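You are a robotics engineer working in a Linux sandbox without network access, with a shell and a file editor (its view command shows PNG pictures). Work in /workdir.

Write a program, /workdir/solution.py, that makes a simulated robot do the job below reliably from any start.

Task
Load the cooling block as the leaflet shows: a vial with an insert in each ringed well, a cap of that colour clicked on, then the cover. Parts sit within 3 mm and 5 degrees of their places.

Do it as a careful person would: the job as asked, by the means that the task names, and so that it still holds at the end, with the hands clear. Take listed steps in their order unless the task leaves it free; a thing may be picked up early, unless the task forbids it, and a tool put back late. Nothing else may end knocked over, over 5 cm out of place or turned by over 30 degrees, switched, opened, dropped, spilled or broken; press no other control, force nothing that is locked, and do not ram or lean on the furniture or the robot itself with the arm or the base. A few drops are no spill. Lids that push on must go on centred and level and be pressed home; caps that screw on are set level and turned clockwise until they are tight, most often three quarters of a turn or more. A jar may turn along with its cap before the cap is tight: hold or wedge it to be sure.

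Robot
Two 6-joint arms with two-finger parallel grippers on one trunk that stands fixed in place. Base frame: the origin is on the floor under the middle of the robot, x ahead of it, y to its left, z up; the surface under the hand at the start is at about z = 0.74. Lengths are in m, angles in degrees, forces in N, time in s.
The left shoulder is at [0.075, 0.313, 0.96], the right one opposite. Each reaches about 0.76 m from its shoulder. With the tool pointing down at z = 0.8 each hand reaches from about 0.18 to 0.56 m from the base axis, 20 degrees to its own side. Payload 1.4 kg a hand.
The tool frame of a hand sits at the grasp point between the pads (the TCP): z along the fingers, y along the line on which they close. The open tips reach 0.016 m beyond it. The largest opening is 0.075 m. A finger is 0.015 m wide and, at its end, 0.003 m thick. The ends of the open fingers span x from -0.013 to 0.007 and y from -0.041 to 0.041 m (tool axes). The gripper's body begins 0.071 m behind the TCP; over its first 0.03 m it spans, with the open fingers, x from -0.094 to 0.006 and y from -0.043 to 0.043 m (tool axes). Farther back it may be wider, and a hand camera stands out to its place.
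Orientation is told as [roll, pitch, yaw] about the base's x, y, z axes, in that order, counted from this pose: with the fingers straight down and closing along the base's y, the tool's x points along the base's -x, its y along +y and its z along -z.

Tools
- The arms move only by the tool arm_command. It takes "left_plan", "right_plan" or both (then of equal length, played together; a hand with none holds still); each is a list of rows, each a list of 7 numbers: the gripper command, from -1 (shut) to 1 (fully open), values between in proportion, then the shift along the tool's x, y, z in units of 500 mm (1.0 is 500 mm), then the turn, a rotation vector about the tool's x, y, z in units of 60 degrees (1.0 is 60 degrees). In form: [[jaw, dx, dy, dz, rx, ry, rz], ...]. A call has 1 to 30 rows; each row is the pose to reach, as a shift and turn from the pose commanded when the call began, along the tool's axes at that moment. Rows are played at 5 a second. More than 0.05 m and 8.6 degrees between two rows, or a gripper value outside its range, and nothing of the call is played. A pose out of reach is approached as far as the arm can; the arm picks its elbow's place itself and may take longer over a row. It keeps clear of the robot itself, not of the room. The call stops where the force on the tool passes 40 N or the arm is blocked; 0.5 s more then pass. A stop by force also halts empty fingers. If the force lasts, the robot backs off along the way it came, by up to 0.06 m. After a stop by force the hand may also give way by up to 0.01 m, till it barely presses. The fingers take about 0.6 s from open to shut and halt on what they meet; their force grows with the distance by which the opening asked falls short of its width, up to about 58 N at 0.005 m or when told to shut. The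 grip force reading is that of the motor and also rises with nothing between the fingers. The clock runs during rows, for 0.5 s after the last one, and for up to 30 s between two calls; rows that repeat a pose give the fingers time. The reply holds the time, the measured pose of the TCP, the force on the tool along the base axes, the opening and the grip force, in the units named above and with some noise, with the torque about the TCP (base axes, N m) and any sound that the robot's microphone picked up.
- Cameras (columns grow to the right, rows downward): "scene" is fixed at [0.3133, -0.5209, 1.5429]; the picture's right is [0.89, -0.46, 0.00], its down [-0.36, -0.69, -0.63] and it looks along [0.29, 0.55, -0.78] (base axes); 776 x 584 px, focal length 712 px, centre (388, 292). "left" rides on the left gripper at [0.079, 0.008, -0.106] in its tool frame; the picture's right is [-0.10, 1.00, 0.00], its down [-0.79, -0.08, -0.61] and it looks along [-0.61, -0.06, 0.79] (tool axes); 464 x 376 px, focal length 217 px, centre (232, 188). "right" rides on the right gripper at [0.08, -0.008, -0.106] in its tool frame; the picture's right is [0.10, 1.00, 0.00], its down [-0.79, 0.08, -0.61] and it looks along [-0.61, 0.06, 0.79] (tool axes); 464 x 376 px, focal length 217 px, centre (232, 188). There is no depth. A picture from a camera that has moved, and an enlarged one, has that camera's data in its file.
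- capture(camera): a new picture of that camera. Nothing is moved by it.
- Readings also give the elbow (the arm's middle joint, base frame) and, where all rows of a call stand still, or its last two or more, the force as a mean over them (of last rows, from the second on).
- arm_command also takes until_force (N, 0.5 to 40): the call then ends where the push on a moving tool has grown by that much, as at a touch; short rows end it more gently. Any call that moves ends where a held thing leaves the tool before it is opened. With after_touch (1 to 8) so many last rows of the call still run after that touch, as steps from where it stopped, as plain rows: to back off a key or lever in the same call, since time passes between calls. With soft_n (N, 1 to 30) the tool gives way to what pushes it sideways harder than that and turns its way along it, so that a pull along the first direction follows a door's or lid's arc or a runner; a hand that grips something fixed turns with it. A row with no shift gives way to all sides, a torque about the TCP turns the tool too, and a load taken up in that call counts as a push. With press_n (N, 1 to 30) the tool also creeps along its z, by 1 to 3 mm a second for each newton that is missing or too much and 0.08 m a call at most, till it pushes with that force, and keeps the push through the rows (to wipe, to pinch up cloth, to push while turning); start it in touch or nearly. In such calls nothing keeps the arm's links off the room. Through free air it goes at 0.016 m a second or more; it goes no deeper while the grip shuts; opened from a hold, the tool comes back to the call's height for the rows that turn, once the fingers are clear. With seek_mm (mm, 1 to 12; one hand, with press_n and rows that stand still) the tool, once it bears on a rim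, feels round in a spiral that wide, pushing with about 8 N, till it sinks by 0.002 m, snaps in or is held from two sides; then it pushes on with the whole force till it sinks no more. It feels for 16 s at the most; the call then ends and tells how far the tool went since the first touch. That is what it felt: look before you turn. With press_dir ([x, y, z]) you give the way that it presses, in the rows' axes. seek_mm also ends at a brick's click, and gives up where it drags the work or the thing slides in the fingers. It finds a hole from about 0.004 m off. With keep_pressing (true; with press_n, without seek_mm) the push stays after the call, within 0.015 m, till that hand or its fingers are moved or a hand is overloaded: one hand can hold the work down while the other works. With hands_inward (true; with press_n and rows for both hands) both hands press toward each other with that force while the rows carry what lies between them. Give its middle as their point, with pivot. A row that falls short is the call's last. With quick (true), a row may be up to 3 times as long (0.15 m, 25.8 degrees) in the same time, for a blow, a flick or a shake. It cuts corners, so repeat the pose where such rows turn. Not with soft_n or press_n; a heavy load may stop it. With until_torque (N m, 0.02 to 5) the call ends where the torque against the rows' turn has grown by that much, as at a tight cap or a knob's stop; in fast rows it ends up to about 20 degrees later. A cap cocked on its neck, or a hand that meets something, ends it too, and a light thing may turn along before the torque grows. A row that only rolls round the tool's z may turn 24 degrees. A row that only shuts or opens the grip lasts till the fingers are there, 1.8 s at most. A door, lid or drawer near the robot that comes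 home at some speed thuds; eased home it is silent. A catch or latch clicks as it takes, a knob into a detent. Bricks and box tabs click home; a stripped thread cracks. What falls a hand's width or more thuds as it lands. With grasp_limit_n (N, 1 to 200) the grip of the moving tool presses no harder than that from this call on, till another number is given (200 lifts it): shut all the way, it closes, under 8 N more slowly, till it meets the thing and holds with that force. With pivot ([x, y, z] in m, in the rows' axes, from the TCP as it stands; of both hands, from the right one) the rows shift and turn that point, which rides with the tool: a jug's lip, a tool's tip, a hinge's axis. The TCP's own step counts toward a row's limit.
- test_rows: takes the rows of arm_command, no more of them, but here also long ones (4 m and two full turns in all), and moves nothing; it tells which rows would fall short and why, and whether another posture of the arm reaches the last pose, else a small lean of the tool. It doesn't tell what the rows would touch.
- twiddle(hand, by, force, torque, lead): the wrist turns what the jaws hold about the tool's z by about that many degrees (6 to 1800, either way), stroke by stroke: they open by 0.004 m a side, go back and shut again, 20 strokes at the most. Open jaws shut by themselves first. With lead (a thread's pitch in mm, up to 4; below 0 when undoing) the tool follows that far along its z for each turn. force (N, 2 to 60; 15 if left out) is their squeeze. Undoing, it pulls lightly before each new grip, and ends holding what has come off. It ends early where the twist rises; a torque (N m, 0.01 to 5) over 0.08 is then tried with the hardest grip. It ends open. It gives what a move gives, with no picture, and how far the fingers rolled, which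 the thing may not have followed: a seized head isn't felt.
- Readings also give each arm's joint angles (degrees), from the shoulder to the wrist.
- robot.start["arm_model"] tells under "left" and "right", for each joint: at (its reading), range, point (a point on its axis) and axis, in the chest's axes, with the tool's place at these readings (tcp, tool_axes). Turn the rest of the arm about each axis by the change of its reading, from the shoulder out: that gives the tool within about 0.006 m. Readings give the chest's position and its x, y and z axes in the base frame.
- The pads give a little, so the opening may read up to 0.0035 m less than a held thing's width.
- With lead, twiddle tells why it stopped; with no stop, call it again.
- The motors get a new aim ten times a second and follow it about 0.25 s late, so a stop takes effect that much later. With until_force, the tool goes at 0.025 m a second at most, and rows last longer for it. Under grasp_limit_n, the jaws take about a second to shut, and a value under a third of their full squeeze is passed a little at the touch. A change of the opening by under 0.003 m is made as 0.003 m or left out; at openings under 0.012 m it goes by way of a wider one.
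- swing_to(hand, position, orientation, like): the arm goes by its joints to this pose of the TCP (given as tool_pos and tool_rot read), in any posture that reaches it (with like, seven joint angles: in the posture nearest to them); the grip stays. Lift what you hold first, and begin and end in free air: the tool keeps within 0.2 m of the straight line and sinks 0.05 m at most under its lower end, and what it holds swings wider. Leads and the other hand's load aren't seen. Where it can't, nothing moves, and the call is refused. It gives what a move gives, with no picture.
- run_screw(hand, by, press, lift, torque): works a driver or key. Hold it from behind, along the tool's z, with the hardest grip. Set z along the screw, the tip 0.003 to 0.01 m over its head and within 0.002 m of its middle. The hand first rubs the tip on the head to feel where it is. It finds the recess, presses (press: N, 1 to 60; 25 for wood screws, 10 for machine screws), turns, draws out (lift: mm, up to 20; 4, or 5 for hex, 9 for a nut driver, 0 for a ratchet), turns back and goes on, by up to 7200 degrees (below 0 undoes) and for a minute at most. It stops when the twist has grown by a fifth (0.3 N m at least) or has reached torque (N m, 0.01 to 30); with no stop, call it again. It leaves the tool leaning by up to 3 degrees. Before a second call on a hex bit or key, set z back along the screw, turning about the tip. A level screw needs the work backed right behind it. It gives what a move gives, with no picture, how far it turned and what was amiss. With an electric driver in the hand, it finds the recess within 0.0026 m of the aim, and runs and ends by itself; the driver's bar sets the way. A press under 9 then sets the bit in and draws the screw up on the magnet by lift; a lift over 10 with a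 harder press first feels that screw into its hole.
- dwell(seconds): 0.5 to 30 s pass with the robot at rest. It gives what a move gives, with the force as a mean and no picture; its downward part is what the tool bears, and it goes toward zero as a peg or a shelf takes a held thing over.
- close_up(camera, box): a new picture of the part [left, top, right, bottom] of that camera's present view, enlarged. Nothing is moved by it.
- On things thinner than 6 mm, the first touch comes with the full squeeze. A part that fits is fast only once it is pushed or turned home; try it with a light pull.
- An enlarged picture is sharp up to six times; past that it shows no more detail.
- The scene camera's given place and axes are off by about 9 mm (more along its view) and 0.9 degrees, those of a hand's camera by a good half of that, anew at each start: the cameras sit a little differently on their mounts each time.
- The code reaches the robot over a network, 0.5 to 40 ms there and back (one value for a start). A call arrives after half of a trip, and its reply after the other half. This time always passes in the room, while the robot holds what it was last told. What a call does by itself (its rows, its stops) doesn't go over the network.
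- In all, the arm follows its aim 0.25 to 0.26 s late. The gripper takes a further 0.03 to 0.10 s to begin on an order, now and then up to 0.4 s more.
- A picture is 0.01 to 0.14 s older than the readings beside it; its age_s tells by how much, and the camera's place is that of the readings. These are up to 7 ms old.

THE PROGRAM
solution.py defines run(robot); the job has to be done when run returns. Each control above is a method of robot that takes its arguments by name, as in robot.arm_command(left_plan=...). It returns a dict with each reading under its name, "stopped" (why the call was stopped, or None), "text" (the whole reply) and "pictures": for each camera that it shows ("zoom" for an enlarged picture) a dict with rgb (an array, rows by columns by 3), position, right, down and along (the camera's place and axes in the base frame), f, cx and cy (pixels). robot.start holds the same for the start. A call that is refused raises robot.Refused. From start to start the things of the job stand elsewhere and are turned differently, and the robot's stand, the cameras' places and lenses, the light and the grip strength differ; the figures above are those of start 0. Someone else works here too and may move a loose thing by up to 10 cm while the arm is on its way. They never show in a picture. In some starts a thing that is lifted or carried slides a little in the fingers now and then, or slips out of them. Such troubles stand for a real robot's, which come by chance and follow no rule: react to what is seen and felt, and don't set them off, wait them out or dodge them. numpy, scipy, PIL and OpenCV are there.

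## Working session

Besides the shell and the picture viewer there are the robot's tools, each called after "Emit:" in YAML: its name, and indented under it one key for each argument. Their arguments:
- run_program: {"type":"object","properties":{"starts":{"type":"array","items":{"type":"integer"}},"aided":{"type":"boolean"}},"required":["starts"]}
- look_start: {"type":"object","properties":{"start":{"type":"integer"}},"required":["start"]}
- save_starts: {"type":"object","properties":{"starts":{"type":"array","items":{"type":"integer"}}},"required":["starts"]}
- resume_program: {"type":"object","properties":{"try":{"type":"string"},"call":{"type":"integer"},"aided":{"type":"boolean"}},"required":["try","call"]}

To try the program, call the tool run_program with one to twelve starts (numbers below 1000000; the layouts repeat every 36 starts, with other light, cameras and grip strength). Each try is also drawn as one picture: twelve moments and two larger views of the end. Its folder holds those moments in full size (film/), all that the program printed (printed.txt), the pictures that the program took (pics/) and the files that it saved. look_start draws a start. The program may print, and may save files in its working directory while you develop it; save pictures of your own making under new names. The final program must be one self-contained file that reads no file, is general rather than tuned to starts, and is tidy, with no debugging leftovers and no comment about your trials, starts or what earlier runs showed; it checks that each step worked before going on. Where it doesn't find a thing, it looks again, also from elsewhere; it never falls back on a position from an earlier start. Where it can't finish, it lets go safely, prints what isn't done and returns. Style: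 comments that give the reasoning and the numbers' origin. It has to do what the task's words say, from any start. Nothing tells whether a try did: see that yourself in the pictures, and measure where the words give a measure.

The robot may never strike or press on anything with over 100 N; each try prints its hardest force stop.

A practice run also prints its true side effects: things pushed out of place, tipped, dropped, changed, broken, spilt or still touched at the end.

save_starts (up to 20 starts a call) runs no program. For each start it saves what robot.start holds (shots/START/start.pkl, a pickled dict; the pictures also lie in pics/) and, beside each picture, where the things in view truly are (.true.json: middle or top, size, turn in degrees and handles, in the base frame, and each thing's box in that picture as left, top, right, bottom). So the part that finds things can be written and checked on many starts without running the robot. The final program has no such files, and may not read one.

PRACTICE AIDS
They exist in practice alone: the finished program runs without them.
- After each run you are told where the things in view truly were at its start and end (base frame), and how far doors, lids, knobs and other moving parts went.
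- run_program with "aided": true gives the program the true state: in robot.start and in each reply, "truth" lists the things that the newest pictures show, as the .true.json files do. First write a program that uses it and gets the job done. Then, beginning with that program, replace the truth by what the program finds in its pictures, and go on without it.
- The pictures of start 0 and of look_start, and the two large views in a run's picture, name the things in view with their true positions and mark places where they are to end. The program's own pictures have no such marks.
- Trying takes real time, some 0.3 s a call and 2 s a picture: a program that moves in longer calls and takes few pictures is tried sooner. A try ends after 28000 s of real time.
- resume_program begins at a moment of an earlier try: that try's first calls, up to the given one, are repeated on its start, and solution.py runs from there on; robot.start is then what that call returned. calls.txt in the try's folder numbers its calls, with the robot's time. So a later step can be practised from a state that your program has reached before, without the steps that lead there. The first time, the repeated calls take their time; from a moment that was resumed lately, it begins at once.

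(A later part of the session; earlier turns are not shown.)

```bash
cd /workdir && cat src/a_geometry.py src/b_view.py src/c_block.py
```

```text
import cv2
import numpy as np
from scipy import ndimage
from scipy.spatial.transform import Rotation

MM = 0.001
DEG = np.pi / 180
UP = np.array([0.0, 0.0, 1.0])


class Trouble(Exception):
    """A step did not work; the text says which."""


# ---------------------------------------------------------------- geometry

def unit(v):
    return v / np.linalg.norm(v, axis=-1, keepdims=True)


def norm(v):
    return float(np.linalg.norm(v))


def turn(rotvec):
    return cv2.Rodrigues(np.asarray(rotvec, float))[0]


def rotvec(R):
    return Rotation.from_matrix(R).as_rotvec()


def pose(R, p):
    T = np.eye(4)
    T[:3, :3], T[:3, 3] = R, p
    return T


def inverse(T):
    return pose(T[:3, :3].T, -T[:3, :3].T @ T[:3, 3])


def apply(T, points):
    return points @ T[:3, :3].T + T[:3, 3]


def shifted(T, shift):
    return pose(T[:3, :3], T[:3, 3] + shift)


def nudged(T, x, about=None):
    """T shifted by x[:3] and turned by x[3:6] about a point, all in base axes."""
    about = T[:3, 3] if about is None else about
    R = turn(x[3:6])
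    return pose(R @ T[:3, :3], about + R @ (T[:3, 3] - about) + x[:3])


def difference(A, B):
    """The shift and turn that take pose B to pose A."""
    return np.r_[A[:3, 3] - B[:3, 3], rotvec(A[:3, :3] @ B[:3, :3].T)]


def turn_between(a, b):
    """The shortest turn that takes the direction a to b, as a rotation vector."""
    axis = np.cross(a, b)
    return axis / max(norm(axis), 1e-12) * np.arctan2(norm(axis), a @ b)


def heading(angle):
    return np.array([np.cos(angle), np.sin(angle), 0.0])


def bearing(v):
    return float(np.arctan2(v[1], v[0]))


def wrap(angle, period=2 * np.pi):
    return (angle + period / 2) % period - period / 2


def flat(v):
    return v * np.array([1.0, 1.0, 0.0])


def nearest_rotation(M):
    u, _, v = np.linalg.svd(M)
    return u @ v


FINGERS_DOWN = np.diag([-1.0, 1.0, -1.0])


def leaning(azimuth, lean):
    """Tool axes with the jaws closing level and the fingers leaning out towards azimuth."""
    return turn(UP * azimuth) @ turn([0.0, -lean, 0.0]) @ FINGERS_DOWN


def robust_fit(residuals, x, sigma, scale, centre=0.0, rounds=5):
    """Gauss-Newton with a Cauchy loss, and a prior of width sigma round centre."""
    x, sigma = np.array(x, float), np.asarray(sigma, float)
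    for _ in range(rounds):
        r = residuals(x)
        J = np.stack([(residuals(x + 1e-4 * s * e) - r) / 1e-4
                      for s, e in zip(sigma, np.eye(len(x)))], axis=1)
        w = 1 / (scale ** 2 + r ** 2)
        step = np.linalg.solve((J.T * w) @ J + np.eye(len(x)), -(J.T * w) @ r - (x - centre) / sigma)
        x += step * sigma
        if np.abs(J @ step).max(initial=0) < 0.02 * np.min(scale):
            break
    return x


# ---------------------------------------------------------------- pictures

# Lens blur mixes light, not display values: edges lie true only after the gamma is undone.
LINEAR = ((np.arange(256) / 255) ** 2.2).astype(np.float32)


def camera_pose(picture):
    axes = np.c_[picture["right"], picture["down"], picture["along"]]
    return pose(nearest_rotation(axes), picture["position"])


def sample(image, uv):
    """The image at these pixel places (any shape); zero outside it."""
    at = uv.reshape(len(uv), -1, 2).astype(np.float32)
    values = cv2.remap(image, at, None, cv2.INTER_LINEAR)
    return values.reshape(uv.shape[:-1] + image.shape[2:])


class View:
    """A picture with the best known pose of its camera."""

    def __init__(self, picture, camera):
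        self.rgb = np.ascontiguousarray(picture["rgb"], dtype=np.uint8)
        self.light = cv2.GaussianBlur(LINEAR[self.rgb], (0, 0), 0.7)
        self.f = picture["f"]
        self.centre = np.array([picture["cx"], picture["cy"]]) - 0.5
        self.size = np.array(self.rgb.shape[1::-1])
        self.camera = camera
        self.hidden = np.zeros(self.rgb.shape[:2], np.uint8)

    @property
    def eye(self):
        return self.camera[:3, 3]

    def project(self, points, camera=None):
        camera = self.camera if camera is None else camera
        p = (points - camera[:3, 3]) @ camera[:3, :3]
        return p[..., :2] / np.maximum(p[..., 2:], 1e-3) * self.f + self.centre

    def rays(self, uv):
        xy = (uv - self.centre) / self.f
        return unit(np.concatenate([xy, np.ones(xy.shape[:-1] + (1,))], -1)) @ self.camera[:3, :3].T

    def at_height(self, uv, z):
        rays = self.rays(uv)
        return self.eye + rays * (z - self.eye[2]) / np.minimum(rays[..., 2:], -1e-3)

    def pixels_per_metre(self, point):
        return self.f / max((point - self.eye) @ self.camera[:3, 2], 0.02)

    def shows(self, uv, margin=1):
        inside = ((uv > margin) & (uv < self.size - 1 - margin)).all(-1)
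        at = np.clip(np.round(uv), 0, self.size - 1).astype(int)
        return inside & (self.hidden[at[..., 1], at[..., 0]] == 0)

    def hide(self, points, margin=0.0):
        """Marks what a convex body, given by its corners, covers in this picture."""
        ahead = points[(points - self.eye) @ self.camera[:3, 2] > 0.01]
        if len(ahead) > 2:
            hull = cv2.convexHull(np.clip(self.project(ahead), -5000, 5000).astype(np.int32))
            cv2.fillConvexPoly(self.hidden, hull, 1)
            width = round(2 * margin * self.pixels_per_metre(ahead.mean(0)))
            cv2.polylines(self.hidden, [hull], True, 1, max(width, 1))

    def from_above(self, middle, half, step):
        """The picture redrawn on the level plane through middle, and each new pixel's place."""
        g = np.arange(-half, half, step)
        places = middle + np.stack(np.meshgrid(g, g, [0.0]), -1)[:, :, 0]
        return sample(self.rgb, self.project(places)), places

    def normals(self, points, tangents, outward):
        """Pixel places of points on an outline, and the outline's outward normals there."""
        uv = self.project(points)
        along = unit(self.project(points + 1e-4 * tangents) - uv + 1e-12)
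        normals = along[:, ::-1] * [1, -1]
        side = ((self.project(points + 1e-4 * outward) - uv) * normals).sum(1, keepdims=True)
        return uv, np.where(side < 0, -normals, normals)

    def slopes(self, uv, normals, reach, sigma=1.0):
        """Colour, and its change per pixel, along each normal in half-pixel steps."""
        steps = np.arange(-np.ceil(reach) - 3, np.ceil(reach) + 3.1, 0.5)
        lines = uv[:, None] + steps[:, None] * normals[:, None]
        beside = (normals[:, ::-1] * [1.2, -1.2])[:, None]
        colour = sum(sample(self.light, lines + k * beside) for k in (-1, 0, 1)) / 3
        slope = 2 * ndimage.gaussian_filter1d(colour, 2 * sigma, axis=1, order=1)
        seen = ndimage.minimum_filter1d(self.shows(lines), 9, axis=1)
        return steps, colour, slope * seen[..., None]


def best_peak(steps, strength, weight):
    """Place, index and height of the best local peak in each row of strength."""
    left, middle, right = strength[:, :-2], strength[:, 1:-1], strength[:, 2:]
    peaks = (middle >= left) & (middle > right) & (left != 0) & (right != 0)
    score = np.where(peaks, middle, 0) * weight[..., 1:-1]
    rows, k = np.arange(len(strength)), score.argmax(1)
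    a, b, c = left[rows, k], middle[rows, k], right[rows, k]
    fine = 0.25 * (a - c) / np.minimum(a - 2 * b + c, -1e-9)
    return steps[k + 1] + np.clip(fine, -0.5, 0.5), k + 1, score[rows, k]


# Hue ranges in degrees, wide enough for a colour cast; the table's green is paler than a cap's.
HUES = {"red": (338, 372), "amber": (6, 36), "rose": (315, 366), "yellow": (38, 68),
        "green": (105, 170), "blue": (196, 232)}
CAP_COLOURS = ("red", "yellow", "green")


def coloured(rgb, name, saturation=0.4):
    hsv = cv2.cvtColor(rgb.reshape(1, -1, 3).astype(np.float32), cv2.COLOR_RGB2HSV)[0]
    low, high = HUES[name]
    hit = ((hsv[:, 0] - low) % 360 <= high - low) & (hsv[:, 1] > saturation) & (hsv[:, 2] > 22)
    return hit.reshape(rgb.shape[:-1])


def circle(count):
    a = np.arange(count) * 2 * np.pi / count
    return np.c_[np.cos(a), np.sin(a), np.zeros(count)]


# ---------------------------------------------------------------- the cooling block

# Sizes as measured on the parts. The block's frame has its origin in the middle of the
# top face and x along the rows of six wells.
TABLE_Z = 0.740
BLOCK_TOP_Z = TABLE_Z + 26 * MM
WELL_PITCH, WELL_RADIUS, RING_RADIUS = 20 * MM, 7.7 * MM, 9.3 * MM
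WELLS = np.array([[i - 2.5, j - 1.5, 0.0] for j in range(4) for i in range(6)]) * WELL_PITCH


def well_spots(view, middle, half):
    """Places on the block's top plane of round dark spots as large as a well."""
    step = 0.7 * MM
    image, places = view.from_above(middle, half, step)
    grey = cv2.GaussianBlur(image.max(2), (0, 0), 1)
    around = cv2.morphologyEx(grey, cv2.MORPH_CLOSE, np.ones((29, 29), np.uint8))
    dark = ((grey < 0.75 * around) & (around > 70)).astype(np.uint8)
    spots = []
    for contour in cv2.findContours(dark, cv2.RETR_LIST, cv2.CHAIN_APPROX_NONE)[0]:
        area = cv2.contourArea(contour)
        if 0.45 < area * step ** 2 / (np.pi * WELL_RADIUS ** 2) < 1.6:
            (u, v), (a, b), _ = cv2.fitEllipse(contour)
            if abs(area / (np.pi * a * b / 4) - 1) < 0.05 and min(a, b) > 0.6 * max(a, b):
                spots.append(places[0, 0] + np.array([u, v, 0]) * step)
    return np.array(spots).reshape(-1, 3)


def lattice(spots):
    """The largest set of spots that lies on a square grid, and their whole-number places."""
    best = np.zeros((0, 3)), np.zeros((0, 2))
    for seed in spots if len(spots) > 3 else []:
        offsets = (spots - seed)[:, :2]
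        near = offsets[np.abs(np.linalg.norm(offsets, axis=1) / WELL_PITCH - 1) < 0.25]
        pairs = [(a, b) for a in near for b in near if a[0] * b[1] - a[1] * b[0] > 0.9 * norm(a) * norm(b)]
        if not pairs:
            continue
        rows = np.c_[offsets, np.ones(len(spots))]
        grid = offsets @ np.linalg.inv(np.array(pairs[0]))
        for span in (1.5, 2.5, 5.5, 5.5):
            cells = np.round(grid)
            good = (np.abs(grid - cells).max(1) < 0.22) & (np.abs(cells).max(1) < span)
            grid = rows @ np.linalg.lstsq(rows[good], cells[good], rcond=None)[0]
        if good.sum() > len(best[0]):
            best = spots[good], cells[good]
    return best


def camera_from_spots(view, spots, wells, block):
    """The camera's pose that puts these wells where the spots are seen."""
    uv, points = view.project(spots), apply(block, wells)
    x = robust_fit(lambda x: (view.project(points, nudged(view.camera, x, block[:3, 3])) - uv).ravel(),
                   np.zeros(6), [0.2, 0.2, 0.03, 0.1, 0.1, 0.5], 1.0, rounds=20)
    return nudged(view.camera, x, block[:3, 3])


def find_block(view, middle, half):
    """A first guess at the block's pose from a view that shows nearly all its wells."""
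    spots, cells = lattice(well_spots(view, middle, half))
    if len(spots) < 14 or sorted(np.ptp(cells, axis=0)) != [3, 5]:
        return None
    if np.ptp(cells[:, 0]) == 3:
        cells = cells[:, ::-1] * [1, -1]
    cells = cells - (cells.max(0) + cells.min(0)) / 2
    fit = np.linalg.lstsq(np.c_[cells, np.ones(len(cells))], spots, rcond=None)[0]
    return pose(turn(UP * bearing(fit[0])), fit[2]), spots, np.c_[cells * WELL_PITCH, np.zeros(len(cells))]


def ring_colours(view, block):
    """For each colour, the well that it rings."""
    rings = apply(block, WELLS[:, None] + RING_RADIUS * circle(24))
    rgb = sample(view.rgb, view.project(rings))
    shares = {name: coloured(rgb, name, 0.22).mean(1) for name in CAP_COLOURS}
    return {name: int(share.argmax()) for name, share in shares.items() if share.max() > 0.45}


def register(view, block, skip=(), slack=4 * MM):
    """The camera's true pose, fitted to the rims of the plain wells; None if they aren't there."""
    spokes = circle(24) @ block[:3, :3].T
    centres = apply(block, np.delete(WELLS, list(skip), axis=0))
    outward = np.tile(spokes, (len(centres), 1))
    points = np.repeat(centres, len(spokes), axis=0) + WELL_RADIUS * outward
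    tangents = np.cross(UP, outward)
    first, about = view.camera, block[:3, 3]
    x = np.zeros(7)
    try:
        for reach in (max(slack * view.pixels_per_metre(about), 3), 5, 2.5, 2):
            uv, normals = view.normals(points, tangents, outward)
            steps, colour, slope = view.slopes(uv, normals, reach)
            bright = colour.mean(2)
            offset, k, height = best_peak(steps, slope.mean(2), np.exp(-0.5 * (steps / reach) ** 2))
            rows = np.arange(len(k))
            outside, inside = (bright[rows, np.clip(k + d, 0, len(steps) - 1)] for d in (5, -5))
            good = (height > 0.008) & (outside > 1.5 * inside)
            if good.sum() < 60:
                return None
            edges, across, seen = (uv + offset[:, None] * normals)[good], normals[good], points[good]

            def residuals(x):  # the last unknown is the glare that seems to narrow all wells alike
                return ((view.project(seen, nudged(first, x, about)) - edges) * across).sum(1) - x[6]

            x = robust_fit(residuals, x, [0.005] * 3 + [0.01] * 3 + [0.2], max(reach / 6, 0.35), rounds=8)
            view.camera = nudged(first, x, about)
        agree = np.abs(residuals(x)) < 0.7
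        if agree.sum() < 70 or agree.sum() < 0.5 * view.shows(uv, 4).sum():
            return None
        return view.camera
    finally:
        view.camera = first
```

```bash
cd /workdir && cat src/d_outline.py src/e_hand.py
```

```text
# ---------------------------------------------------------------- fitting outlines

def motions(axes, shifts, turns):
    """Columns of likely motions: shifts along and turns about the given axes; zero means none."""
    M = np.zeros((6, 6))
    M[:3, :3], M[3:, 3:] = axes * shifts, axes * turns
    return M[:, np.abs(M).sum(0) > 0]


class Fit:
    """A fitted pose, with the number of outline points in each view that lie on an edge, and that could."""

    def __init__(self, T, agree, visible):
        self.T, self.agree, self.visible = T, np.array(agree), np.array(visible)
        self.shares = self.agree / np.maximum(self.visible, 12)
        self.share = self.agree.sum() / max(self.visible.sum(), 12)
        self.evidence = (2 * self.agree - self.visible).sum()


def trace(shape, T, view, slack):
    """How strongly an edge of this shape's look shows at each distance across its outline."""
    points, tangents, outward = shape.outline(T, view)
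    keep = view.shows(view.project(points), 3)
    if keep.sum() < 3:
        return None
    points = points[keep]
    uv, normals = view.normals(points, tangents[keep], outward[keep])
    reach = max(slack * view.pixels_per_metre(points.mean(0)), 2.0)
    steps, colour, slope = view.slopes(uv, normals, reach)
    level = ndimage.uniform_filter1d(ndimage.maximum_filter1d(colour.mean(2), 17, axis=1), 13, axis=1)
    contrast = np.linalg.norm(slope, axis=2)
    like = shape.looks(colour)
    inside, outside = np.maximum(np.roll(like, 5, axis=1), np.roll(like, 9, axis=1)), np.roll(like, -5, axis=1)
    merit = inside * (1 - 0.6 * outside) * contrast / (contrast + 0.06 * level + 0.002)
    return dict(view=view, points=points, uv=uv, normals=normals, steps=steps, reach=reach,
                contrast=contrast, merit=merit)


def fit_outline(shape, T, views, freedom, about, slack):
    """Moves a shape from T, within its freedom, till its outline lies on edges in all views.

    A trial of many poses finds the right edges among others; least squares then refine it.
    Gives the Fit.
    """
    def placed(z):
        return nudged(T, freedom @ z, about)

    def shift_per_unit(t, z):
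        own = apply(inverse(placed(z)), t["points"])
        moved = [t["view"].project(apply(placed(z + 1e-3 * e), own)) for e in np.eye(len(z))]
        return ((np.array(moved) - t["uv"]) * t["normals"]).sum(2).T / 1e-3

    z = np.zeros(freedom.shape[1])
    random = np.random.default_rng(0)
    for spread in (1.3, 0.35):
        trials = np.r_[[0 * z], spread * random.normal(size=(2500, len(z)))]
        score = -0.5 * ((z + trials) ** 2).sum(1)
        for t in filter(None, (trace(shape, placed(z), view, slack * spread) for view in views)):
            merit = ndimage.gaussian_filter1d(t["merit"], max(t["reach"] / 10, 1), axis=1, mode="constant")
            merit[:, [0, -1]] = 0
            k = np.clip(np.round(2 * (shift_per_unit(t, z) @ trials.T - t["steps"][0])), 0, len(t["steps"]) - 1)
            score += np.take_along_axis(merit, k.astype(int), 1).sum(0)
        z = z + trials[score.argmax()]
    for narrow in (max(slack / 6, 0.7 * MM), 0.5 * MM, 0.35 * MM):
        rows, offsets, groups = [np.zeros((0, len(z)))], [np.zeros(0)], []
        for view in views:
            t = trace(shape, placed(z), view, narrow)
            good = np.zeros(0, bool)
            if t:
                near = np.exp(-0.5 * (t["steps"] / t["reach"]) ** 2)
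                offset, k, _ = best_peak(t["steps"], t["contrast"], near * t["merit"] / (t["contrast"] + 1e-9))
                good = t["merit"][np.arange(len(k)), k] > 0.15
                rows.append(shift_per_unit(t, z)[good])
                offsets.append(offset[good])
            groups.append(good)
        J, r, last = np.concatenate(rows), np.concatenate(offsets), z
        z = robust_fit(lambda z: J @ (z - last) - r, z, np.ones(len(z)), 0.8, rounds=8)
    agree = np.split(np.abs(J @ (z - last) - r) < 1.3, np.cumsum([g.sum() for g in groups])[:-1])
    return Fit(placed(z), [a.sum() for a in agree], [len(g) for g in groups])


def along_line(a, b, spacing):
    count = max(int(norm(b - a) / spacing), 1)
    return a + (np.arange(count)[:, None] + 0.5) / count * (b - a)


def straight_edges(T, edges, spacing):
    """Points, tangents and outward directions of edges given as (from, to, outward)."""
    lines = [along_line(a, b, spacing) for a, b, _ in edges]
    tangents = np.concatenate([np.tile(unit(b - a), (len(p), 1)) for (a, b, _), p in zip(edges, lines)])
    outward = np.concatenate([np.tile(unit(out), (len(p), 1)) for (_, _, out), p in zip(edges, lines)])
    return apply(T, np.concatenate(lines)), tangents @ T[:3, :3].T, outward @ T[:3, :3].T

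# ---------------------------------------------------------------- the hand's shape

# A finger in the tool's axes, measured from the side, in mm: at each z its front and back
# edge, and its thickness at the front and at the back.
FINGER = np.array([[16, 5.5, -6.5, 3.1, 3.1], [14.5, 5.8, -8.5, 3.2, 3.2], [-14, 7.5, -35, 7, 5],
                   [-30, 8.5, -50, 13, 8], [-71, 10, -94, 38, 30]]) * MM


def finger_section(row, width, side):
    z, front, back, thick_front, thick_back = row
    y = width / 2
    return np.array([[front, y, z], [back, y, z], [back, y + thick_back, z], [front, y + thick_front, z]]) * [1, side, 1]


def box_corners(low, high):
    return np.array([[x, y, z] for x in (low[0], high[0]) for y in (low[1], high[1]) for z in (low[2], high[2])])


def hand_bodies(width):
    """Convex pieces that make up the hand at this opening."""
    pieces = [np.r_[finger_section(a, width, side), finger_section(b, width, side)]
              for side in (-1, 1) for a, b in zip(FINGER, FINGER[1:])]
    return pieces + [box_corners([-0.094, -0.055, -0.101], [0.01, 0.055, -0.069])]


def hand_points(width):
    """Points on the hand's lower edges: what would touch first from above."""
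    points = []
    for side in (-1, 1):
        sections = [finger_section(row, width, side) for row in FINGER]
        points += [along_line(sections[0][a], sections[0][b], 3 * MM) for a, b in ((0, 1), (3, 2))]
        for low, high in zip(sections, sections[1:]):
            spacing = 4 * MM if high[0, 2] > -0.04 else 8 * MM
            points += [low] + [along_line(a, b, spacing) for a, b in zip(low, high)]
            points.append(along_line((low[0] + low[3]) / 2, (high[0] + high[3]) / 2, spacing))
    for x, z in ((-0.094, -0.071), (-0.094, -0.101), (0.01, -0.071)):
        points.append(along_line(np.array([x, -0.055, z]), np.array([x, 0.055, z]), 9 * MM))
    g = np.linspace(-17, 17, 4) * MM  # the camera's housing, on its stalk
    points.append(np.array([0.084, 0, -0.112]) + np.stack(np.meshgrid(g, 1.4 * g, g[[0, -1]]), -1).reshape(-1, 3))
    return np.concatenate(points)


class Fingers:
    """The outline of the fingers' ends, as their own camera sees it."""

    # From and to (mm; y counts from the pad's face) and the outward side: the tip, the pad's
    # end, the pad's back edge, and the outer front edge.
    EDGES = np.array([[[5.5, 0.1, 16], [5.5, 3.1, 16], [1, 0, 1]], [[5.5, 0.1, 16], [-6.5, 0.1, 14.9], [0, -1, 0]],
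                      [[-8.5, 0.1, 12.9], [-27.7, 0.1, -14], [0, -1, 0]], [[5.8, 3.1, 15], [7, 5.8, -4], [0, 1, 0]]]) * MM

    def __init__(self, width):
        gap = np.array([[0, width / 2, 0], [0, width / 2, 0], [0, 0, 0]])
        self.edges = [(edge + gap) * [1, side, 1] for side in (-1, 1) for edge in self.EDGES]

    def outline(self, T, view):
        return straight_edges(T, self.edges, 0.6 * MM)

    @staticmethod
    def looks(colour):
        return np.clip((0.2 - colour.max(-1)) / 0.08, 0, 1)
```

```bash
cd /workdir && cat src/f_arm.py
```

```text
# ---------------------------------------------------------------- an arm and its camera

JOINTS = [0, 1, 3, 4, 5, 6]  # the third of the seven readings belongs to no joint
ELBOW = 2
JOINT_LAG = np.array([0.2, 0.4, 0.27, 0.2, 0.27, 0.2]) * DEG  # by which friction stops each short of its aim
FULL_OPENING = 75 * MM
PICTURE_SIZE = np.array([464, 376])


class Chain:
    """The arm's nominal kinematics, from the model that the robot gives."""

    def __init__(self, model, chest):
        self.home = np.radians(model["at"])[JOINTS]
        self.limits = np.radians(model["range"])[JOINTS]
        self.points = np.array(model["point"])[JOINTS] + chest
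        self.axes = unit(np.array(model["axis"])[JOINTS])
        self.home_pose = pose(nearest_rotation(np.array(model["tool_axes"]).T), model["tcp"] + chest)

    def forward(self, q):
        """The tool's pose, and its Jacobian, at these joint angles."""
        R, p = np.eye(3), np.zeros(3)
        axes, points = np.zeros((6, 3)), np.zeros((6, 3))
        for i in range(6):
            axes[i], points[i] = R @ self.axes[i], R @ self.points[i] + p
            R = R @ turn(self.axes[i] * (q[i] - self.home[i]))
            p = points[i] - R @ self.points[i]
        T = pose(R, p) @ self.home_pose
        return T, np.r_[np.cross(axes, T[:3, 3] - points).T, axes.T]

    def solve(self, T, q, forward=None):
        """Joint angles near q that give the pose T, or None."""
        q = np.array(q, float)
        for _ in range(25):
            at, J = (forward or self.forward)(q)
            error = difference(T, at)
            if np.abs(error).max() < 1e-5:
                return q
            step = np.linalg.solve(J.T @ J + 1e-6 * np.eye(6), J.T @ error)
            q += step * min(1.0, 0.4 / np.abs(step).max())
            q[ELBOW] = max(q[ELBOW], 16 * DEG)  # the elbow is straight at 14 degrees; stay on this side
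        return None


class Arm:
    """One arm, moved in true coordinates.

    The readings miss the truth by up to 2 cm and several degrees, but smoothly. Every picture
    of the block or the board tells where the camera truly was; joint offsets and gains, and
    the camera's seat, are fitted to these sightings.
    """

    # Spread of: joint offsets, joint gains, the base's place, the camera's seat (shift, turn).
    ERROR_SPREAD = np.r_[[0.035] * 6, [0.012] * 6, 0.02, 0.02, 0.002, [0.005] * 3, [0.008] * 3]

    def __init__(self, robot, side):
        self.robot, self.side = robot, side
        start = robot.start
        self.chain = Chain(start["arm_model"][side], np.array(start["chest position"]))
        self.shoulder = self.chain.points[0]
        picture = start["pictures"][side]
        self.f = picture["f"]
        self.mount = inverse(self.chain.home_pose) @ camera_pose(picture)  # camera on the tool, as read
        self.seat = self.mount.copy()  # the same, as the fingers show it
        self.errors = np.zeros(len(self.ERROR_SPREAD))
        self.bias = np.eye(4)  # what the last picture showed beyond the model, such as the joints' play
        self.sightings = []
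        self.aim = self.chain.home_pose  # the pose last commanded, in the readings' terms
        self.aim_known = False
        self.opening = FULL_OPENING
        self.q = self.chain.home
        self.note(start)

    def note(self, reply):
        """Takes in the readings of a reply; the pose is finer than the joints' tenths of a degree."""
        R = Rotation.from_euler("xyz", reply[self.side + "_tool_rot"], degrees=True).as_matrix()
        self.read = pose(R @ FINGERS_DOWN, reply[self.side + "_tool_pos"])
        coarse = np.radians(reply[self.side + "_joint angles"])[JOINTS]
        fine = self.chain.solve(self.read, coarse)
        self.q = coarse if fine is None else fine
        self.width = reply[self.side + "_width"]
        self.force = np.array(reply[self.side + "_contact_force"])
        return reply

    # -- where things truly are

    def camera_at(self, q, errors=None):
        e = self.errors if errors is None else errors
        T, J = self.chain.forward(q + e[:6] + e[6:12] * (q - self.chain.home))
        return shifted(T, e[12:15]) @ self.mount @ pose(turn(e[18:21]), e[15:18]), J

    def tool_at(self, q):
        camera, J = self.camera_at(q)
        return self.bias @ camera @ inverse(self.seat), J

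    @property
    def tool(self):
        return self.tool_at(self.q)[0]

    def learn(self, q, camera):
        """Refits the arm's errors with one more sighting."""
        weights = 1 / np.r_[1, 1, 0.5, 2, 2, 2] / MM  # the play of the first joint spares the height
        others = [s for s in self.sightings if np.abs(s[0] - q).max() > 3 * DEG]
        self.sightings = others[-19:] + [(q, camera)]
        self.errors = robust_fit(
            lambda e: np.concatenate([difference(self.camera_at(q, e)[0], C) * weights for q, C in self.sightings]),
            self.errors, self.ERROR_SPREAD, 2.0 if len(self.sightings) > 3 else 5.0, rounds=6)
        self.bias = np.eye(4)

    def trust(self, view, camera):
        """Takes this true pose of a view's camera as the arm's place until the next swing."""
        view.camera = camera
        self.bias = camera @ inverse(self.camera_at(view.q)[0])

    def joints_for(self, T, bend=25 * DEG):
        """Joint angles that truly put the tool at T, elbow up and clear of the limits; or None."""
        away = T[:3, 3] - 0.24 * T[:3, 2] - 0.044 * T[:3, 0] - self.shoulder  # to the wrist
        if norm(away) > 0.56:
            return None
        swing = bearing(away) * self.chain.axes[0][2]
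        roll = wrap(bearing(T[:3, 1]) - np.pi / 2 - bearing(away)) * self.chain.axes[5][2] ** 2
        seed = np.array([swing, 0.7, 1.4, 0.7, np.pi / 2, roll * np.sign(self.chain.axes[5][2])])
        q = self.chain.solve(T, seed, self.tool_at)
        if q is None:
            return None
        low, high = self.chain.limits.T
        return q if (q > low + 4 * DEG).all() and (q < high - 4 * DEG).all() and q[ELBOW] > 14 * DEG + bend else None

    # -- looking

    def look(self, point, half):
        """A close-up that reaches half to either side of a point, with the camera's modelled pose."""
        p = apply(inverse(self.tool @ self.seat), point)
        middle = PICTURE_SIZE / 2 + self.f * p[:2] / max(p[2], 0.02)
        reach = PICTURE_SIZE / 2 * np.clip(self.f * half / max(p[2], 0.02) / 232, 1 / 6, 1)
        middle = np.clip(middle, reach, PICTURE_SIZE - reach)
        box = [int(round(v)) for v in (*(middle - reach), *(middle + reach))]
        picture = self.robot.close_up(camera=self.side, box=box)["pictures"]["zoom"]
        q = self.chain.solve(camera_pose(picture) @ inverse(self.mount), self.q)
        self.q = self.q if q is None else q
        view = View(picture, self.tool @ self.seat)
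        view.q = self.q
        self.hide_hand(view, view.camera @ inverse(self.seat))
        return view

    def hide_hand(self, view, tool):
        for body in hand_bodies(self.width):
            view.hide(apply(tool, body), 0.5 * MM)

    # -- moving

    def play(self, poses, **options):
        """Sends poses, in the readings' terms, as rows. Gives the last reply."""
        jaw = float(np.clip(2 * self.opening / FULL_OPENING - 1, -1, 1))
        for first in range(0, len(poses), 30):
            steps = [inverse(self.aim) @ T for T in poses[first:first + 30]]
            rows = [[jaw, *(T[:3, 3] / 0.5).tolist(), *(rotvec(T[:3, :3]) / (60 * DEG)).tolist()] for T in steps]
            reply = self.note(self.robot.arm_command(**{self.side + "_plan": rows}, **options))
            self.aim = self.aim @ steps[-1]
            if reply["stopped"]:
                self.aim, self.aim_known = self.read, False
                break
        return reply

    def line_to(self, aim, step, hold=1):
        """Poses on the straight line from the present aim to a new one."""
        change = difference(aim, self.aim)
        count = max(1, int(np.ceil(max(norm(change[:3]) / step, norm(change[3:]) / (6 * DEG)))))
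        return [nudged(self.aim, change * k / count) for k in range(1, count + 1)] + [aim] * hold

    def solve(self, T):
        q = self.chain.solve(T, self.q, self.tool_at)
        if q is None:
            raise Trouble(f"the {self.side} arm can't reach {np.round(T[:3, 3], 3)}")
        return q

    def move(self, T, step=15 * MM, lead=0.8, **options):
        """Straight to the true pose T, aiming ahead by a share of what friction holds each joint back."""
        q = self.solve(T)
        q += lead * JOINT_LAG * np.clip((q - self.q) / (2 * JOINT_LAG), -1, 1)
        return self.play(self.line_to(self.chain.forward(q)[0], step, hold=2), **options)

    def nudge(self, T, gain=0.8):
        """Adds to the aim a share of what is missing to the true pose T."""
        q = self.chain.solve(self.aim, self.q) + gain * (self.solve(T) - self.q)
        return self.play(self.line_to(self.chain.forward(q)[0], 3 * MM, hold=2))

    def settle(self, T, across=0.8 * MM, height=1.0 * MM, tries=4):
        """Nudges the tool till the readings are this near to T; tells whether they are."""
        for left in range(tries, -1, -1):
            error = difference(T, self.tool)
            if norm(error[:2]) < across and abs(error[2]) < height:
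                return True
            if left and self.nudge(T)["stopped"]:
                break
        return False

    def shift(self, shift, step=5 * MM, **options):
        """Moves the aim by this much; it needn't be known where the aim is."""
        shift = self.read[:3, :3] @ self.tool[:3, :3].T @ shift
        return self.play(self.line_to(shifted(self.aim, shift), step), **options)

    def swing(self, T):
        """To T by the robot's own path through free air; this also makes the aim known again."""
        self.bias = np.eye(4)
        q = self.joints_for(T, bend=8 * DEG)
        if q is None:
            raise Trouble(f"the {self.side} arm can't reach {np.round(T[:3, 3], 3)}")
        aim = self.chain.forward(q)[0]
        angles = Rotation.from_matrix(aim[:3, :3] @ FINGERS_DOWN).as_euler("xyz", degrees=True)
        reply = self.note(self.robot.swing_to(hand=self.side, position=aim[:3, 3].tolist(), orientation=angles.tolist(),
                                              like=np.degrees(np.insert(q, 2, 0.0)).tolist()))
        self.aim, self.aim_known = (self.read, False) if reply["stopped"] else (aim, True)
        return self.rest()

    def set_jaws(self, opening, rows=2, **options):
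        self.opening = opening
        return self.play([self.aim] * rows, **options)

    def press(self, force, **options):
        """Pushes straight down; afterwards the aim lies somewhere near the tool."""
        down = (self.tool[:3, :3].T @ -UP).tolist()
        reply = self.play([self.aim] * 3, press_n=force, press_dir=down, **options)
        self.aim, self.aim_known = self.read, False
        return reply

    def rest(self):
        return self.note(self.robot.dwell(seconds=0.5))
```

```bash
cd /workdir && cat src/g_parts.py src/i_grasps.py
```

```text
# ---------------------------------------------------------------- the small parts

def display(light):
    return 255 * np.maximum(light, 0) ** (1 / 2.2)


def has_colour(rgb, colour):
    """Where a picture has a part's colour."""
    if colour == "grey":
        high, low = rgb.max(-1).astype(float), rgb.min(-1).astype(float)
        return (high - low < 0.14 * high) & (high > 110)
    if colour == "amber":  # glass mirrors the blue board towards its edges, which turns it a pale rose
        return coloured(rgb, "amber", 0.18) | (coloured(rgb, "rose", 0.1) & ~coloured(rgb, "rose", 0.45))
    return coloured(rgb, colour, {"red": 0.35, "yellow": 0.2, "green": 0.34}[colour])


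def part_mask(view, kind, near):
    """The patches of a picture that have a kind's colour and aren't far too large for it."""
    scale = view.pixels_per_metre(near)
    mask = has_colour(view.rgb, kind.colour).astype(np.uint8)
    if kind.colour == "grey":  # mat and table may be grey too, but an insert stands out from them
        brush = np.ones((int(16 * MM * scale) | 1,) * 2, np.uint8)
        paler = cv2.morphologyEx(view.rgb.min(2), cv2.MORPH_TOPHAT, brush) > 20
        mask &= paler | (cv2.morphologyEx(mask, cv2.MORPH_TOPHAT, brush) > 0)
    mask = cv2.morphologyEx(mask, cv2.MORPH_CLOSE, np.ones((3, 3)))
    _, labels, stats, _ = cv2.connectedComponentsWithStats(mask)
    area = stats[:, cv2.CC_STAT_AREA] / scale ** 2 / (2 * kind.radius * max(kind.length, 2 * kind.radius))
    return mask * ((area > 0.04) & (area < 5))[labels]


def axis_frame(axis, foot):
    return pose(turn(turn_between(UP, axis) if axis[2] > -0.999 else [np.pi, 0, 0]), foot)


class Kind:
    """A kind of part: a solid of revolution, given by its radius at each height in mm."""

    def __init__(self, name, colour, profile, eye_radius=0.0):
        self.name, self.colour = name, colour
        self.heights, self.radii = np.array(profile).T * MM
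        self.length, self.radius = self.heights[-1], self.radii.max()
        self.eye_radius = eye_radius * MM  # of the septum or the bore in its top

    def radius_at(self, h):
        return np.interp(h, self.heights, self.radii, left=0, right=0)

    def surface(self, spacing, inset=0.0):
        """Rings of points on its side, in its own frame."""
        h = np.linspace(inset, self.length - inset, int(self.length / spacing) + 2)
        return ((self.radius_at(h) - inset)[:, None, None] * circle(8) + h[:, None, None] * UP).reshape(-1, 3)


VIAL = Kind("vial", "amber", [(0, 6.8), (0.7, 7.35), (33, 7.35), (35.5, 6.7), (38, 5.4), (39.5, 5.4),
                              (41, 6.15), (43.5, 6.15), (45, 5.5)])
INSERT = Kind("insert", "grey", [(0, 3.95), (41, 3.95)], 2.9)
CAPS = {colour: Kind(colour + " cap", colour, [(0, 7.8), (8, 7.8), (9, 7.0)], 3.1) for colour in CAP_COLOURS}
KINDS = [VIAL, INSERT, *CAPS.values()]


class Part:
    """One part; its frame has the origin in the middle of its foot and z along its axis."""

    def __init__(self, kind, T, bench):
        self.kind, self.T, self.bench = kind, T, bench

    @property
    def axis(self):
        return self.T[:3, 2]

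    @property
    def upright(self):
        return self.axis[2] > np.cos(20 * DEG)

    def at(self, height):
        return self.T[:3, 3] + height * self.axis

    @property
    def middle(self):
        return self.at(self.kind.length / 2)

    @property
    def top(self):
        return self.at(self.kind.length)

    def looks(self, light):
        return has_colour(display(light), self.kind.colour).astype(float)

    def outline(self, T, view):
        kind = self.kind
        eye = apply(inverse(T), view.eye)
        # the two lines where the rays graze its side
        h = np.arange(0.6 * MM, kind.length - 0.3 * MM, 0.8 * MM)
        r = kind.radius_at(h)
        slope = (kind.radius_at(h + 0.1 * MM) - r) / (0.1 * MM)
        cosine = (r + slope * (eye[2] - h)) / max(norm(eye[:2]), 1e-6)
        grazed = np.abs(cosine) < 1
        h, r, slope = (np.tile(v[grazed], 2)[:, None] for v in (h, r, slope))
        angle = bearing(eye) + np.outer([-1, 1], np.arccos(cosine[grazed])).ravel()
        spokes = np.c_[np.cos(angle), np.sin(angle), 0 * angle]
        rows = [np.c_[r * spokes + h * UP, UP + slope * spokes, spokes - slope * UP]]
        # the arcs of its rims where one face is seen and the next is not
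        spokes = circle(int(kind.radius / (0.14 * MM)))
        corners = np.c_[np.r_[0, kind.radii, 0], np.r_[0, kind.heights, kind.length]]
        faces = unit(np.diff(corners, axis=0))[:, ::-1] * [1, -1]
        for (radius, height), below, above in zip(corners[1:], faces, faces[1:]):
            rim = radius * spokes + height * UP
            below, above = (n[0] * spokes + n[1] * UP for n in (below, above))
            turns = ((eye - rim) * below).sum(1) * ((eye - rim) * above).sum(1) < 0
            rows.append(np.c_[rim, np.cross(UP, spokes), unit(below + above)][turns])
        rows = np.concatenate(rows)
        # of these, only what doesn't lie before or behind the part itself
        beside = rows[:, :3] + 0.1 * MM * rows[:, 6:]
        rays = beside[:, None] + np.linspace(-1, 1, 61)[:, None] * kind.length * unit(eye - beside)[:, None]
        rows = rows[~(np.linalg.norm(rays[..., :2], axis=2) < kind.radius_at(rays[..., 2])).any(1)]
        if kind.eye_radius and unit(eye - kind.length * UP)[2] > 0.25:
            rows = np.r_[rows, np.c_[kind.eye_radius * spokes + kind.length * UP, np.cross(UP, spokes), -spokes][::2]]
        rows = rows[~self.bench.covered(apply(T, rows[:, :3]), view.eye)]
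        return apply(T, rows[:, :3]), rows[:, 3:6] @ T[:3, :3].T, rows[:, 6:] @ T[:3, :3].T

    def fit(self, views, loose=1.0):
        """Fits the part, as it rests on something, to these views."""
        if abs(self.axis[2]) > 0.7:
            freedom = motions(np.eye(3), np.array([2, 2, 0.5]) * MM * loose, [0.7 * DEG, 0.7 * DEG, 0])
        else:
            axes = turn(UP * bearing(self.axis))
            freedom = motions(axes, np.array([2, 2, 0.8]) * MM * loose, [0, 2 * DEG * loose, 7 * DEG])
        return fit_outline(self, self.T, views, freedom, self.middle, 4.5 * MM * loose)

    def reversed(self):
        return Part(self.kind, axis_frame(-self.axis, self.top), self.bench)

    def prism(self):
        """The room it takes, as seen from above."""
        r, along = self.kind.radius, flat(self.axis) * self.kind.length / 2
        top = max(self.at(0)[2], self.top[2]) + r * norm(flat(self.axis))
        if abs(self.axis[2]) > 0.7:
            return Prism(self.middle, bearing(along), [norm(along), 0], top, r)
        return Prism(self.middle, bearing(along), [norm(along), r], top)

# ---------------------------------------------------------------- choosing grasps

PAD = np.array([1.0, 0.0, 13.0]) * MM  # the spot between the pads that is laid on a part's axis
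# Where on its axis a standing part is taken: high enough for the fingertips to stay above
# the well or the vial it goes into, or above the board that a cap lies on.
GRIP_HEIGHT = {VIAL: 28 * MM, INSERT: 36 * MM, **{cap: 6 * MM for cap in CAPS.values()}}


class Grasp:
    """A way to hold a part: the hand's azimuth and lean, the opening, and where on the axis and the pads."""

    def __init__(self, part, azimuth, lean, opening, height, forward=0.0):
        self.azimuth, self.lean, self.opening = azimuth, lean, opening
        self.height, self.pad = height, PAD + [forward, 0, 0]
        self.tool = self.tool_for(part)

    def tool_for(self, part):
        R = leaning(self.azimuth, self.lean)
        return pose(R, part.at(self.height) - R @ self.pad)


def ranked(bench, part, grasps, costs):
    """The grasps that keep clear of everything else, the best first."""
    hands = {opening: hand_points(opening) for opening in {g.opening for g in grasps}}
    gaps = bench.clearance(np.array([apply(g.tool, hands[g.opening]) for g in grasps]), without=part)
    order = np.argsort(np.array(costs) - np.minimum(gaps, 4.5 * MM) / MM)
    return [grasps[k] for k in order if gaps[k] > 1.0 * MM]


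def upright_grasps(bench, arm, part, leans):
    """Grasps for a standing part. At 25 degrees of lean the fingers are narrowest about its axis."""
    natural = bearing(part.middle - arm.shoulder)
    grasps, costs = [], []
    for swing in np.arange(-100, 101, 10):
        for lean in leans:
            for spare, forward in ((10, 0), (10, 2.5), (6, 0), (6, 2.5)):
                opening = 2 * part.kind.radius + spare * MM
                grasps.append(Grasp(part, natural + swing * DEG, lean * DEG, opening, GRIP_HEIGHT[part.kind], forward * MM))
                costs.append(abs(swing) / 60 + abs(lean - 27) / 12 + (10 - spare) / 3 + forward / 2.5)
    return [g for g in ranked(bench, part, grasps, costs)[:150]]
```

```bash
cd /workdir && cat src/h_bench.py
```

```text
# ---------------------------------------------------------------- the bench

class Prism:
    """A rectangle with rounded corners that stands on the table and has a level top."""

    def __init__(self, middle, yaw, half, top, radius=0.0):
        self.frame = pose(turn(UP * yaw), flat(middle))
        self.half, self.top, self.radius = np.array(half), top, radius

    def beside(self, points):
        """Level distance from its side; below zero inside."""
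        d = np.abs((points[..., :2] - self.frame[:2, 3]) @ self.frame[:2, :2]) - self.half
        return np.linalg.norm(np.maximum(d, 0), axis=-1) + np.minimum(d.max(-1), 0) - self.radius

    def gap(self, points):
        return np.maximum(self.beside(points), points[..., 2] - self.top)


BOARD_TOP_Z = TABLE_Z + 8 * MM
LEAFLET_LEAN = 24 * DEG  # it stands behind the block and the board, and leans back at least so far
HOLE_FLOOR_Z = BOARD_TOP_Z  # in the board's rails and in the block's wells alike


class Board:
    """The blue board; its frame lies on the plate's top, with x along the rails."""

    # Middle (y), half sizes, foot and top of the plate, the vials' rail and the inserts' rail.
    BOXES = np.array([[0, 67.4, 65.4, -8, 0], [36, 59.7, 13, 0, 14], [-8, 56.4, 9.5, 0, 16]]) * MM
    HOLES = {VIAL: np.array([[x, 36, 0] for x in (-45, 0, 45)]) * MM,
             INSERT: np.array([[x, -8, 0] for x in (-45, 0, 45)]) * MM}

    def __init__(self, T):
        self.T = T

    def prisms(self, T=None):
        T = self.T if T is None else T
        return [Prism(apply(T, np.array([0, y, 0])), bearing(T[:3, 0]), [a, b], T[2, 3] + top)
                for y, a, b, _, top in self.BOXES]

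    @staticmethod
    def looks(light):
        return coloured(display(light), "blue", 0.22).astype(float)

    def outline(self, T, view):
        eye, edges = apply(inverse(T), view.eye), []
        for y, a, b, foot, top in self.BOXES:
            corners = np.array([[a, y - b, 0], [a, y + b, 0], [-a, y + b, 0], [-a, y - b, 0]])
            for start, end in zip(corners, np.roll(corners, -1, axis=0)):
                out = unit(np.cross(end - start, UP))
                faces_eye = unit(eye - start) @ out
                if faces_eye > 0:
                    edges.append((start + foot * UP, end + foot * UP, out - UP))
                if faces_eye > 0.15 or (faces_eye <= 0 and foot < 0):  # a rail's far edge hardly shows
                    edges.append((start + top * UP, end + top * UP, out + UP))
        points, tangents, outward = straight_edges(T, edges, 3 * MM)
        seen = ~covered_by(self.prisms(T)[1:], points + 0.3 * MM * outward, view.eye)
        return points[seen], tangents[seen], outward[seen]


def covered_by(prisms, points, eye):
    """Which points lie under or behind one of these prisms, seen from the eye."""
    hidden = np.zeros(points.shape[:-1], bool)
    for prism in prisms:
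        rise = np.maximum(prism.top - points[..., 2:], 0) / np.maximum(eye[2] - points[..., 2:], 1e-3)
        for share in (0.5, 1.0):
            hidden |= (rise[..., 0] > 0) & (prism.beside(points + share * rise * (eye - points)) < 0)
    return hidden


def find_board(views, middle, half):
    """The blue board near middle, from its outline in these views; or None."""
    step = 1.0 * MM
    image, places = views[0].from_above(np.r_[middle[:2], BOARD_TOP_Z], half, step)
    blue = cv2.morphologyEx(coloured(image, "blue", 0.25).astype(np.uint8), cv2.MORPH_OPEN, np.ones((5, 5)))
    best, best_score = None, 0.35
    for contour in cv2.findContours(blue, cv2.RETR_EXTERNAL, cv2.CHAIN_APPROX_SIMPLE)[0]:
        (u, v), sides, angle = cv2.minAreaRect(contour)
        if min(sides) * step < 0.122 or max(sides) * step > 0.152:
            continue
        for quarter in range(4):
            T = pose(turn(UP * (angle + 90 * quarter) * DEG), places[0, 0] + np.array([u, v, 0]) * step)
            freedom = motions(np.eye(3), [3 * MM, 3 * MM, 0], [0, 0, 2 * DEG])
            T = fit_outline(Board(T), T, views, freedom, T[:3, 3], 7 * MM).T
            score = np.mean([seen_from(Board(T), view)[1] for view in views])
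            if score > best_score:
                best, best_score = Board(T), score
    return best


def seen_from(board, view):
    """The camera's pose that lays the board's outline on the picture, and how well it lies."""
    freedom = motions(np.eye(3), [1.2 * MM, 1.2 * MM, 0.8 * MM], [0.25 * DEG] * 3)
    fit = fit_outline(board, board.T, [view], freedom, view.eye + 0.13 * view.camera[:3, 2], 3 * MM)
    return board.T @ inverse(fit.T) @ view.camera, fit.share


class Bench:
    """What is known of the things on the table."""

    def __init__(self):
        self.block = None
        self.board = None
        self.parts = []
        self.clutter = []
        self.wall_x = np.inf

    def block_prisms(self):
        middle, yaw = self.block[:3, 3], bearing(self.block[:3, 0])
        return [Prism(middle, yaw, [71 * MM, 50 * MM], TABLE_Z + 8 * MM), Prism(middle, yaw, [64 * MM, 43 * MM], BLOCK_TOP_Z)]

    def fixtures(self):
        return self.block_prisms() + (self.board.prisms() if self.board else [])

    def clearance(self, points, without=None):
        """The least gap between each set of points and all that stands on the table.

        A brush with the top of something heavy does no harm, so that gap counts more.
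        """
        wall = (self.wall_x - points[..., 0]) * np.cos(LEAFLET_LEAN) + (points[..., 2] - TABLE_Z) * np.sin(LEAFLET_LEAN)
        gap = np.minimum(3 * (points[..., 2] - TABLE_Z), wall)
        for prism in self.fixtures():
            gap = np.minimum(gap, np.maximum(prism.beside(points), 3 * (points[..., 2] - prism.top)))
        for prism in self.clutter + [part.prism() for part in self.parts if part is not without]:
            gap = np.minimum(gap, prism.gap(points))
        return gap.min(-1)

    def covered(self, points, eye):
        return covered_by(self.fixtures(), points, eye)

    def ground(self, points, radius=0.0):
        """The height of what a thing with a foot of this radius would rest on at these places."""
        z = np.full(points.shape[:-1], TABLE_Z)
        for prism in self.fixtures():
            z = np.where(prism.beside(points) < radius, np.maximum(z, prism.top), z)
        return z

    def holes(self, kind):
        """The feet of the holes that take this kind of part."""
        feet = [apply(self.block, WELLS)] if kind in (VIAL, INSERT) else []
        if self.board and kind in Board.HOLES:
            feet.append(apply(self.board.T, Board.HOLES[kind]))
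        return flat(np.concatenate(feet + [np.zeros((0, 3))])) + HOLE_FLOOR_Z * UP

    def postures(self, kind, places):
        """The ways a part can rest with its middle over these places: its axis, and its feet."""
        holes = self.holes(kind)[:, None] + np.r_[[0 * UP], 1.5 * MM * circle(6)]
        yield UP, np.r_[holes.reshape(-1, 3), flat(places) + self.ground(places, kind.radius / 2)[:, None] * UP]
        for axis in circle(24)[:12]:
            ends = places[:, None] + np.array([[-0.3], [0], [0.3]]) * kind.length * axis
            z = self.ground(ends).max(1) + kind.radius
            yield axis, flat(places) + z[:, None] * UP - kind.length / 2 * axis

    def search(self, kind, views, middle, half, count):
        """Up to count parts of a kind near middle, by how their bodies cover that colour in all views."""
        masks = [np.dstack([part_mask(view, kind, middle), 1 - view.hidden]).astype(np.float32) for view in views]
        g = np.arange(-half, half, 2 * MM)
        grid = flat(middle) + np.stack(np.meshgrid(g, g, [0.0]), -1)[:, :, 0]
        near = np.zeros(grid.shape[:2], bool)
        for height in {kind.radius, kind.length / 2}:
            points = grid + (self.ground(grid)[..., None] + height) * UP
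            near |= sum(sample(cv2.dilate(mask, np.ones((5, 5))), view.project(points))[..., 0] > 0.5
                        for mask, view in zip(masks, views)) >= min(len(views), 2)
        if kind is INSERT:  # the block's own grey would pass for one
            near &= self.block_prisms()[0].beside(grid) > 4 * MM
        blinds = self.fixtures()[1:]

        def cover(points, blinds):
            """The shares of these points that are seen, and seen in colour."""
            seen = hits = 0
            for mask, view in zip(masks, views):
                hit, valid = np.moveaxis(sample(mask, view.project(points)), -1, 0)
                valid = valid * ~covered_by(blinds, points, view.eye)
                seen, hits = seen + valid.mean(1) / len(views), hits + (hit * valid).mean(1) / len(views)
            return seen, hits

        body = kind.surface(8 * MM, 0.8 * MM)
        halo = np.c_[body[:, :2] * 2.0, kind.length / 2 + (body[:, 2] - kind.length / 2) * 1.5]
        guesses = []
        for axis, feet in self.postures(kind, grid[near][:6000]):
            R = axis_frame(axis, 0 * UP)[:3, :3]
            if len(feet):
                seen, hits = cover(feet[:, None] + body[::3] @ R.T, blinds if axis is UP else [])
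                share = hits / (seen + 0.03)
                guesses += [pose(R, feet[k]) for k in np.argsort(-share)[:250] if share[k] > 0.35]
        found, guesses = [], np.array(guesses)
        for _ in range(count + 3):
            if not len(guesses) or len(found) == count:
                break
            (seen, hits), (around, spill) = (cover(shape @ guesses[:, :3, :3].swapaxes(1, 2) + guesses[:, None, :3, 3], blinds)
                                             for shape in (body, halo))
            score = hits / (seen + 0.05) - 0.7 * spill / (around + 0.05)
            if score.max() < 0.45:
                break
            # The outline decides between standing and lying there, and which end is which.
            middles = guesses[:, :3, 3] + kind.length / 2 * guesses[:, :3, 2]
            rivals = (np.linalg.norm(middles - middles[score.argmax()], axis=1) < 12 * MM) & (score > score.max() - 0.35)
            standing = guesses[:, 2, 2] > 0.5
            parts = [Part(kind, guesses[group][score[group].argmax()], self)
                     for group in (rivals & standing, rivals & ~standing) if group.any()]
            parts += [part.reversed() for part in parts if not part.upright or kind in CAPS.values()]
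            best = max((part.fit(views) for part in parts), key=lambda fit: fit.evidence)
            if best.share > 0.45:
                found.append(Part(kind, best.T, self))
                found[-1].score = (score.max(), best.share)
            guesses, score = guesses[~rivals], score[~rivals]
            for mask, view in zip(masks, views):
                outline = view.project(apply(best.T, kind.surface(8 * MM, -1.0 * MM)))
                cv2.fillConvexPoly(mask, cv2.convexHull(outline.astype(np.int32)), (0, 1))
            guesses = guesses[score > 0.2]
        return found
```

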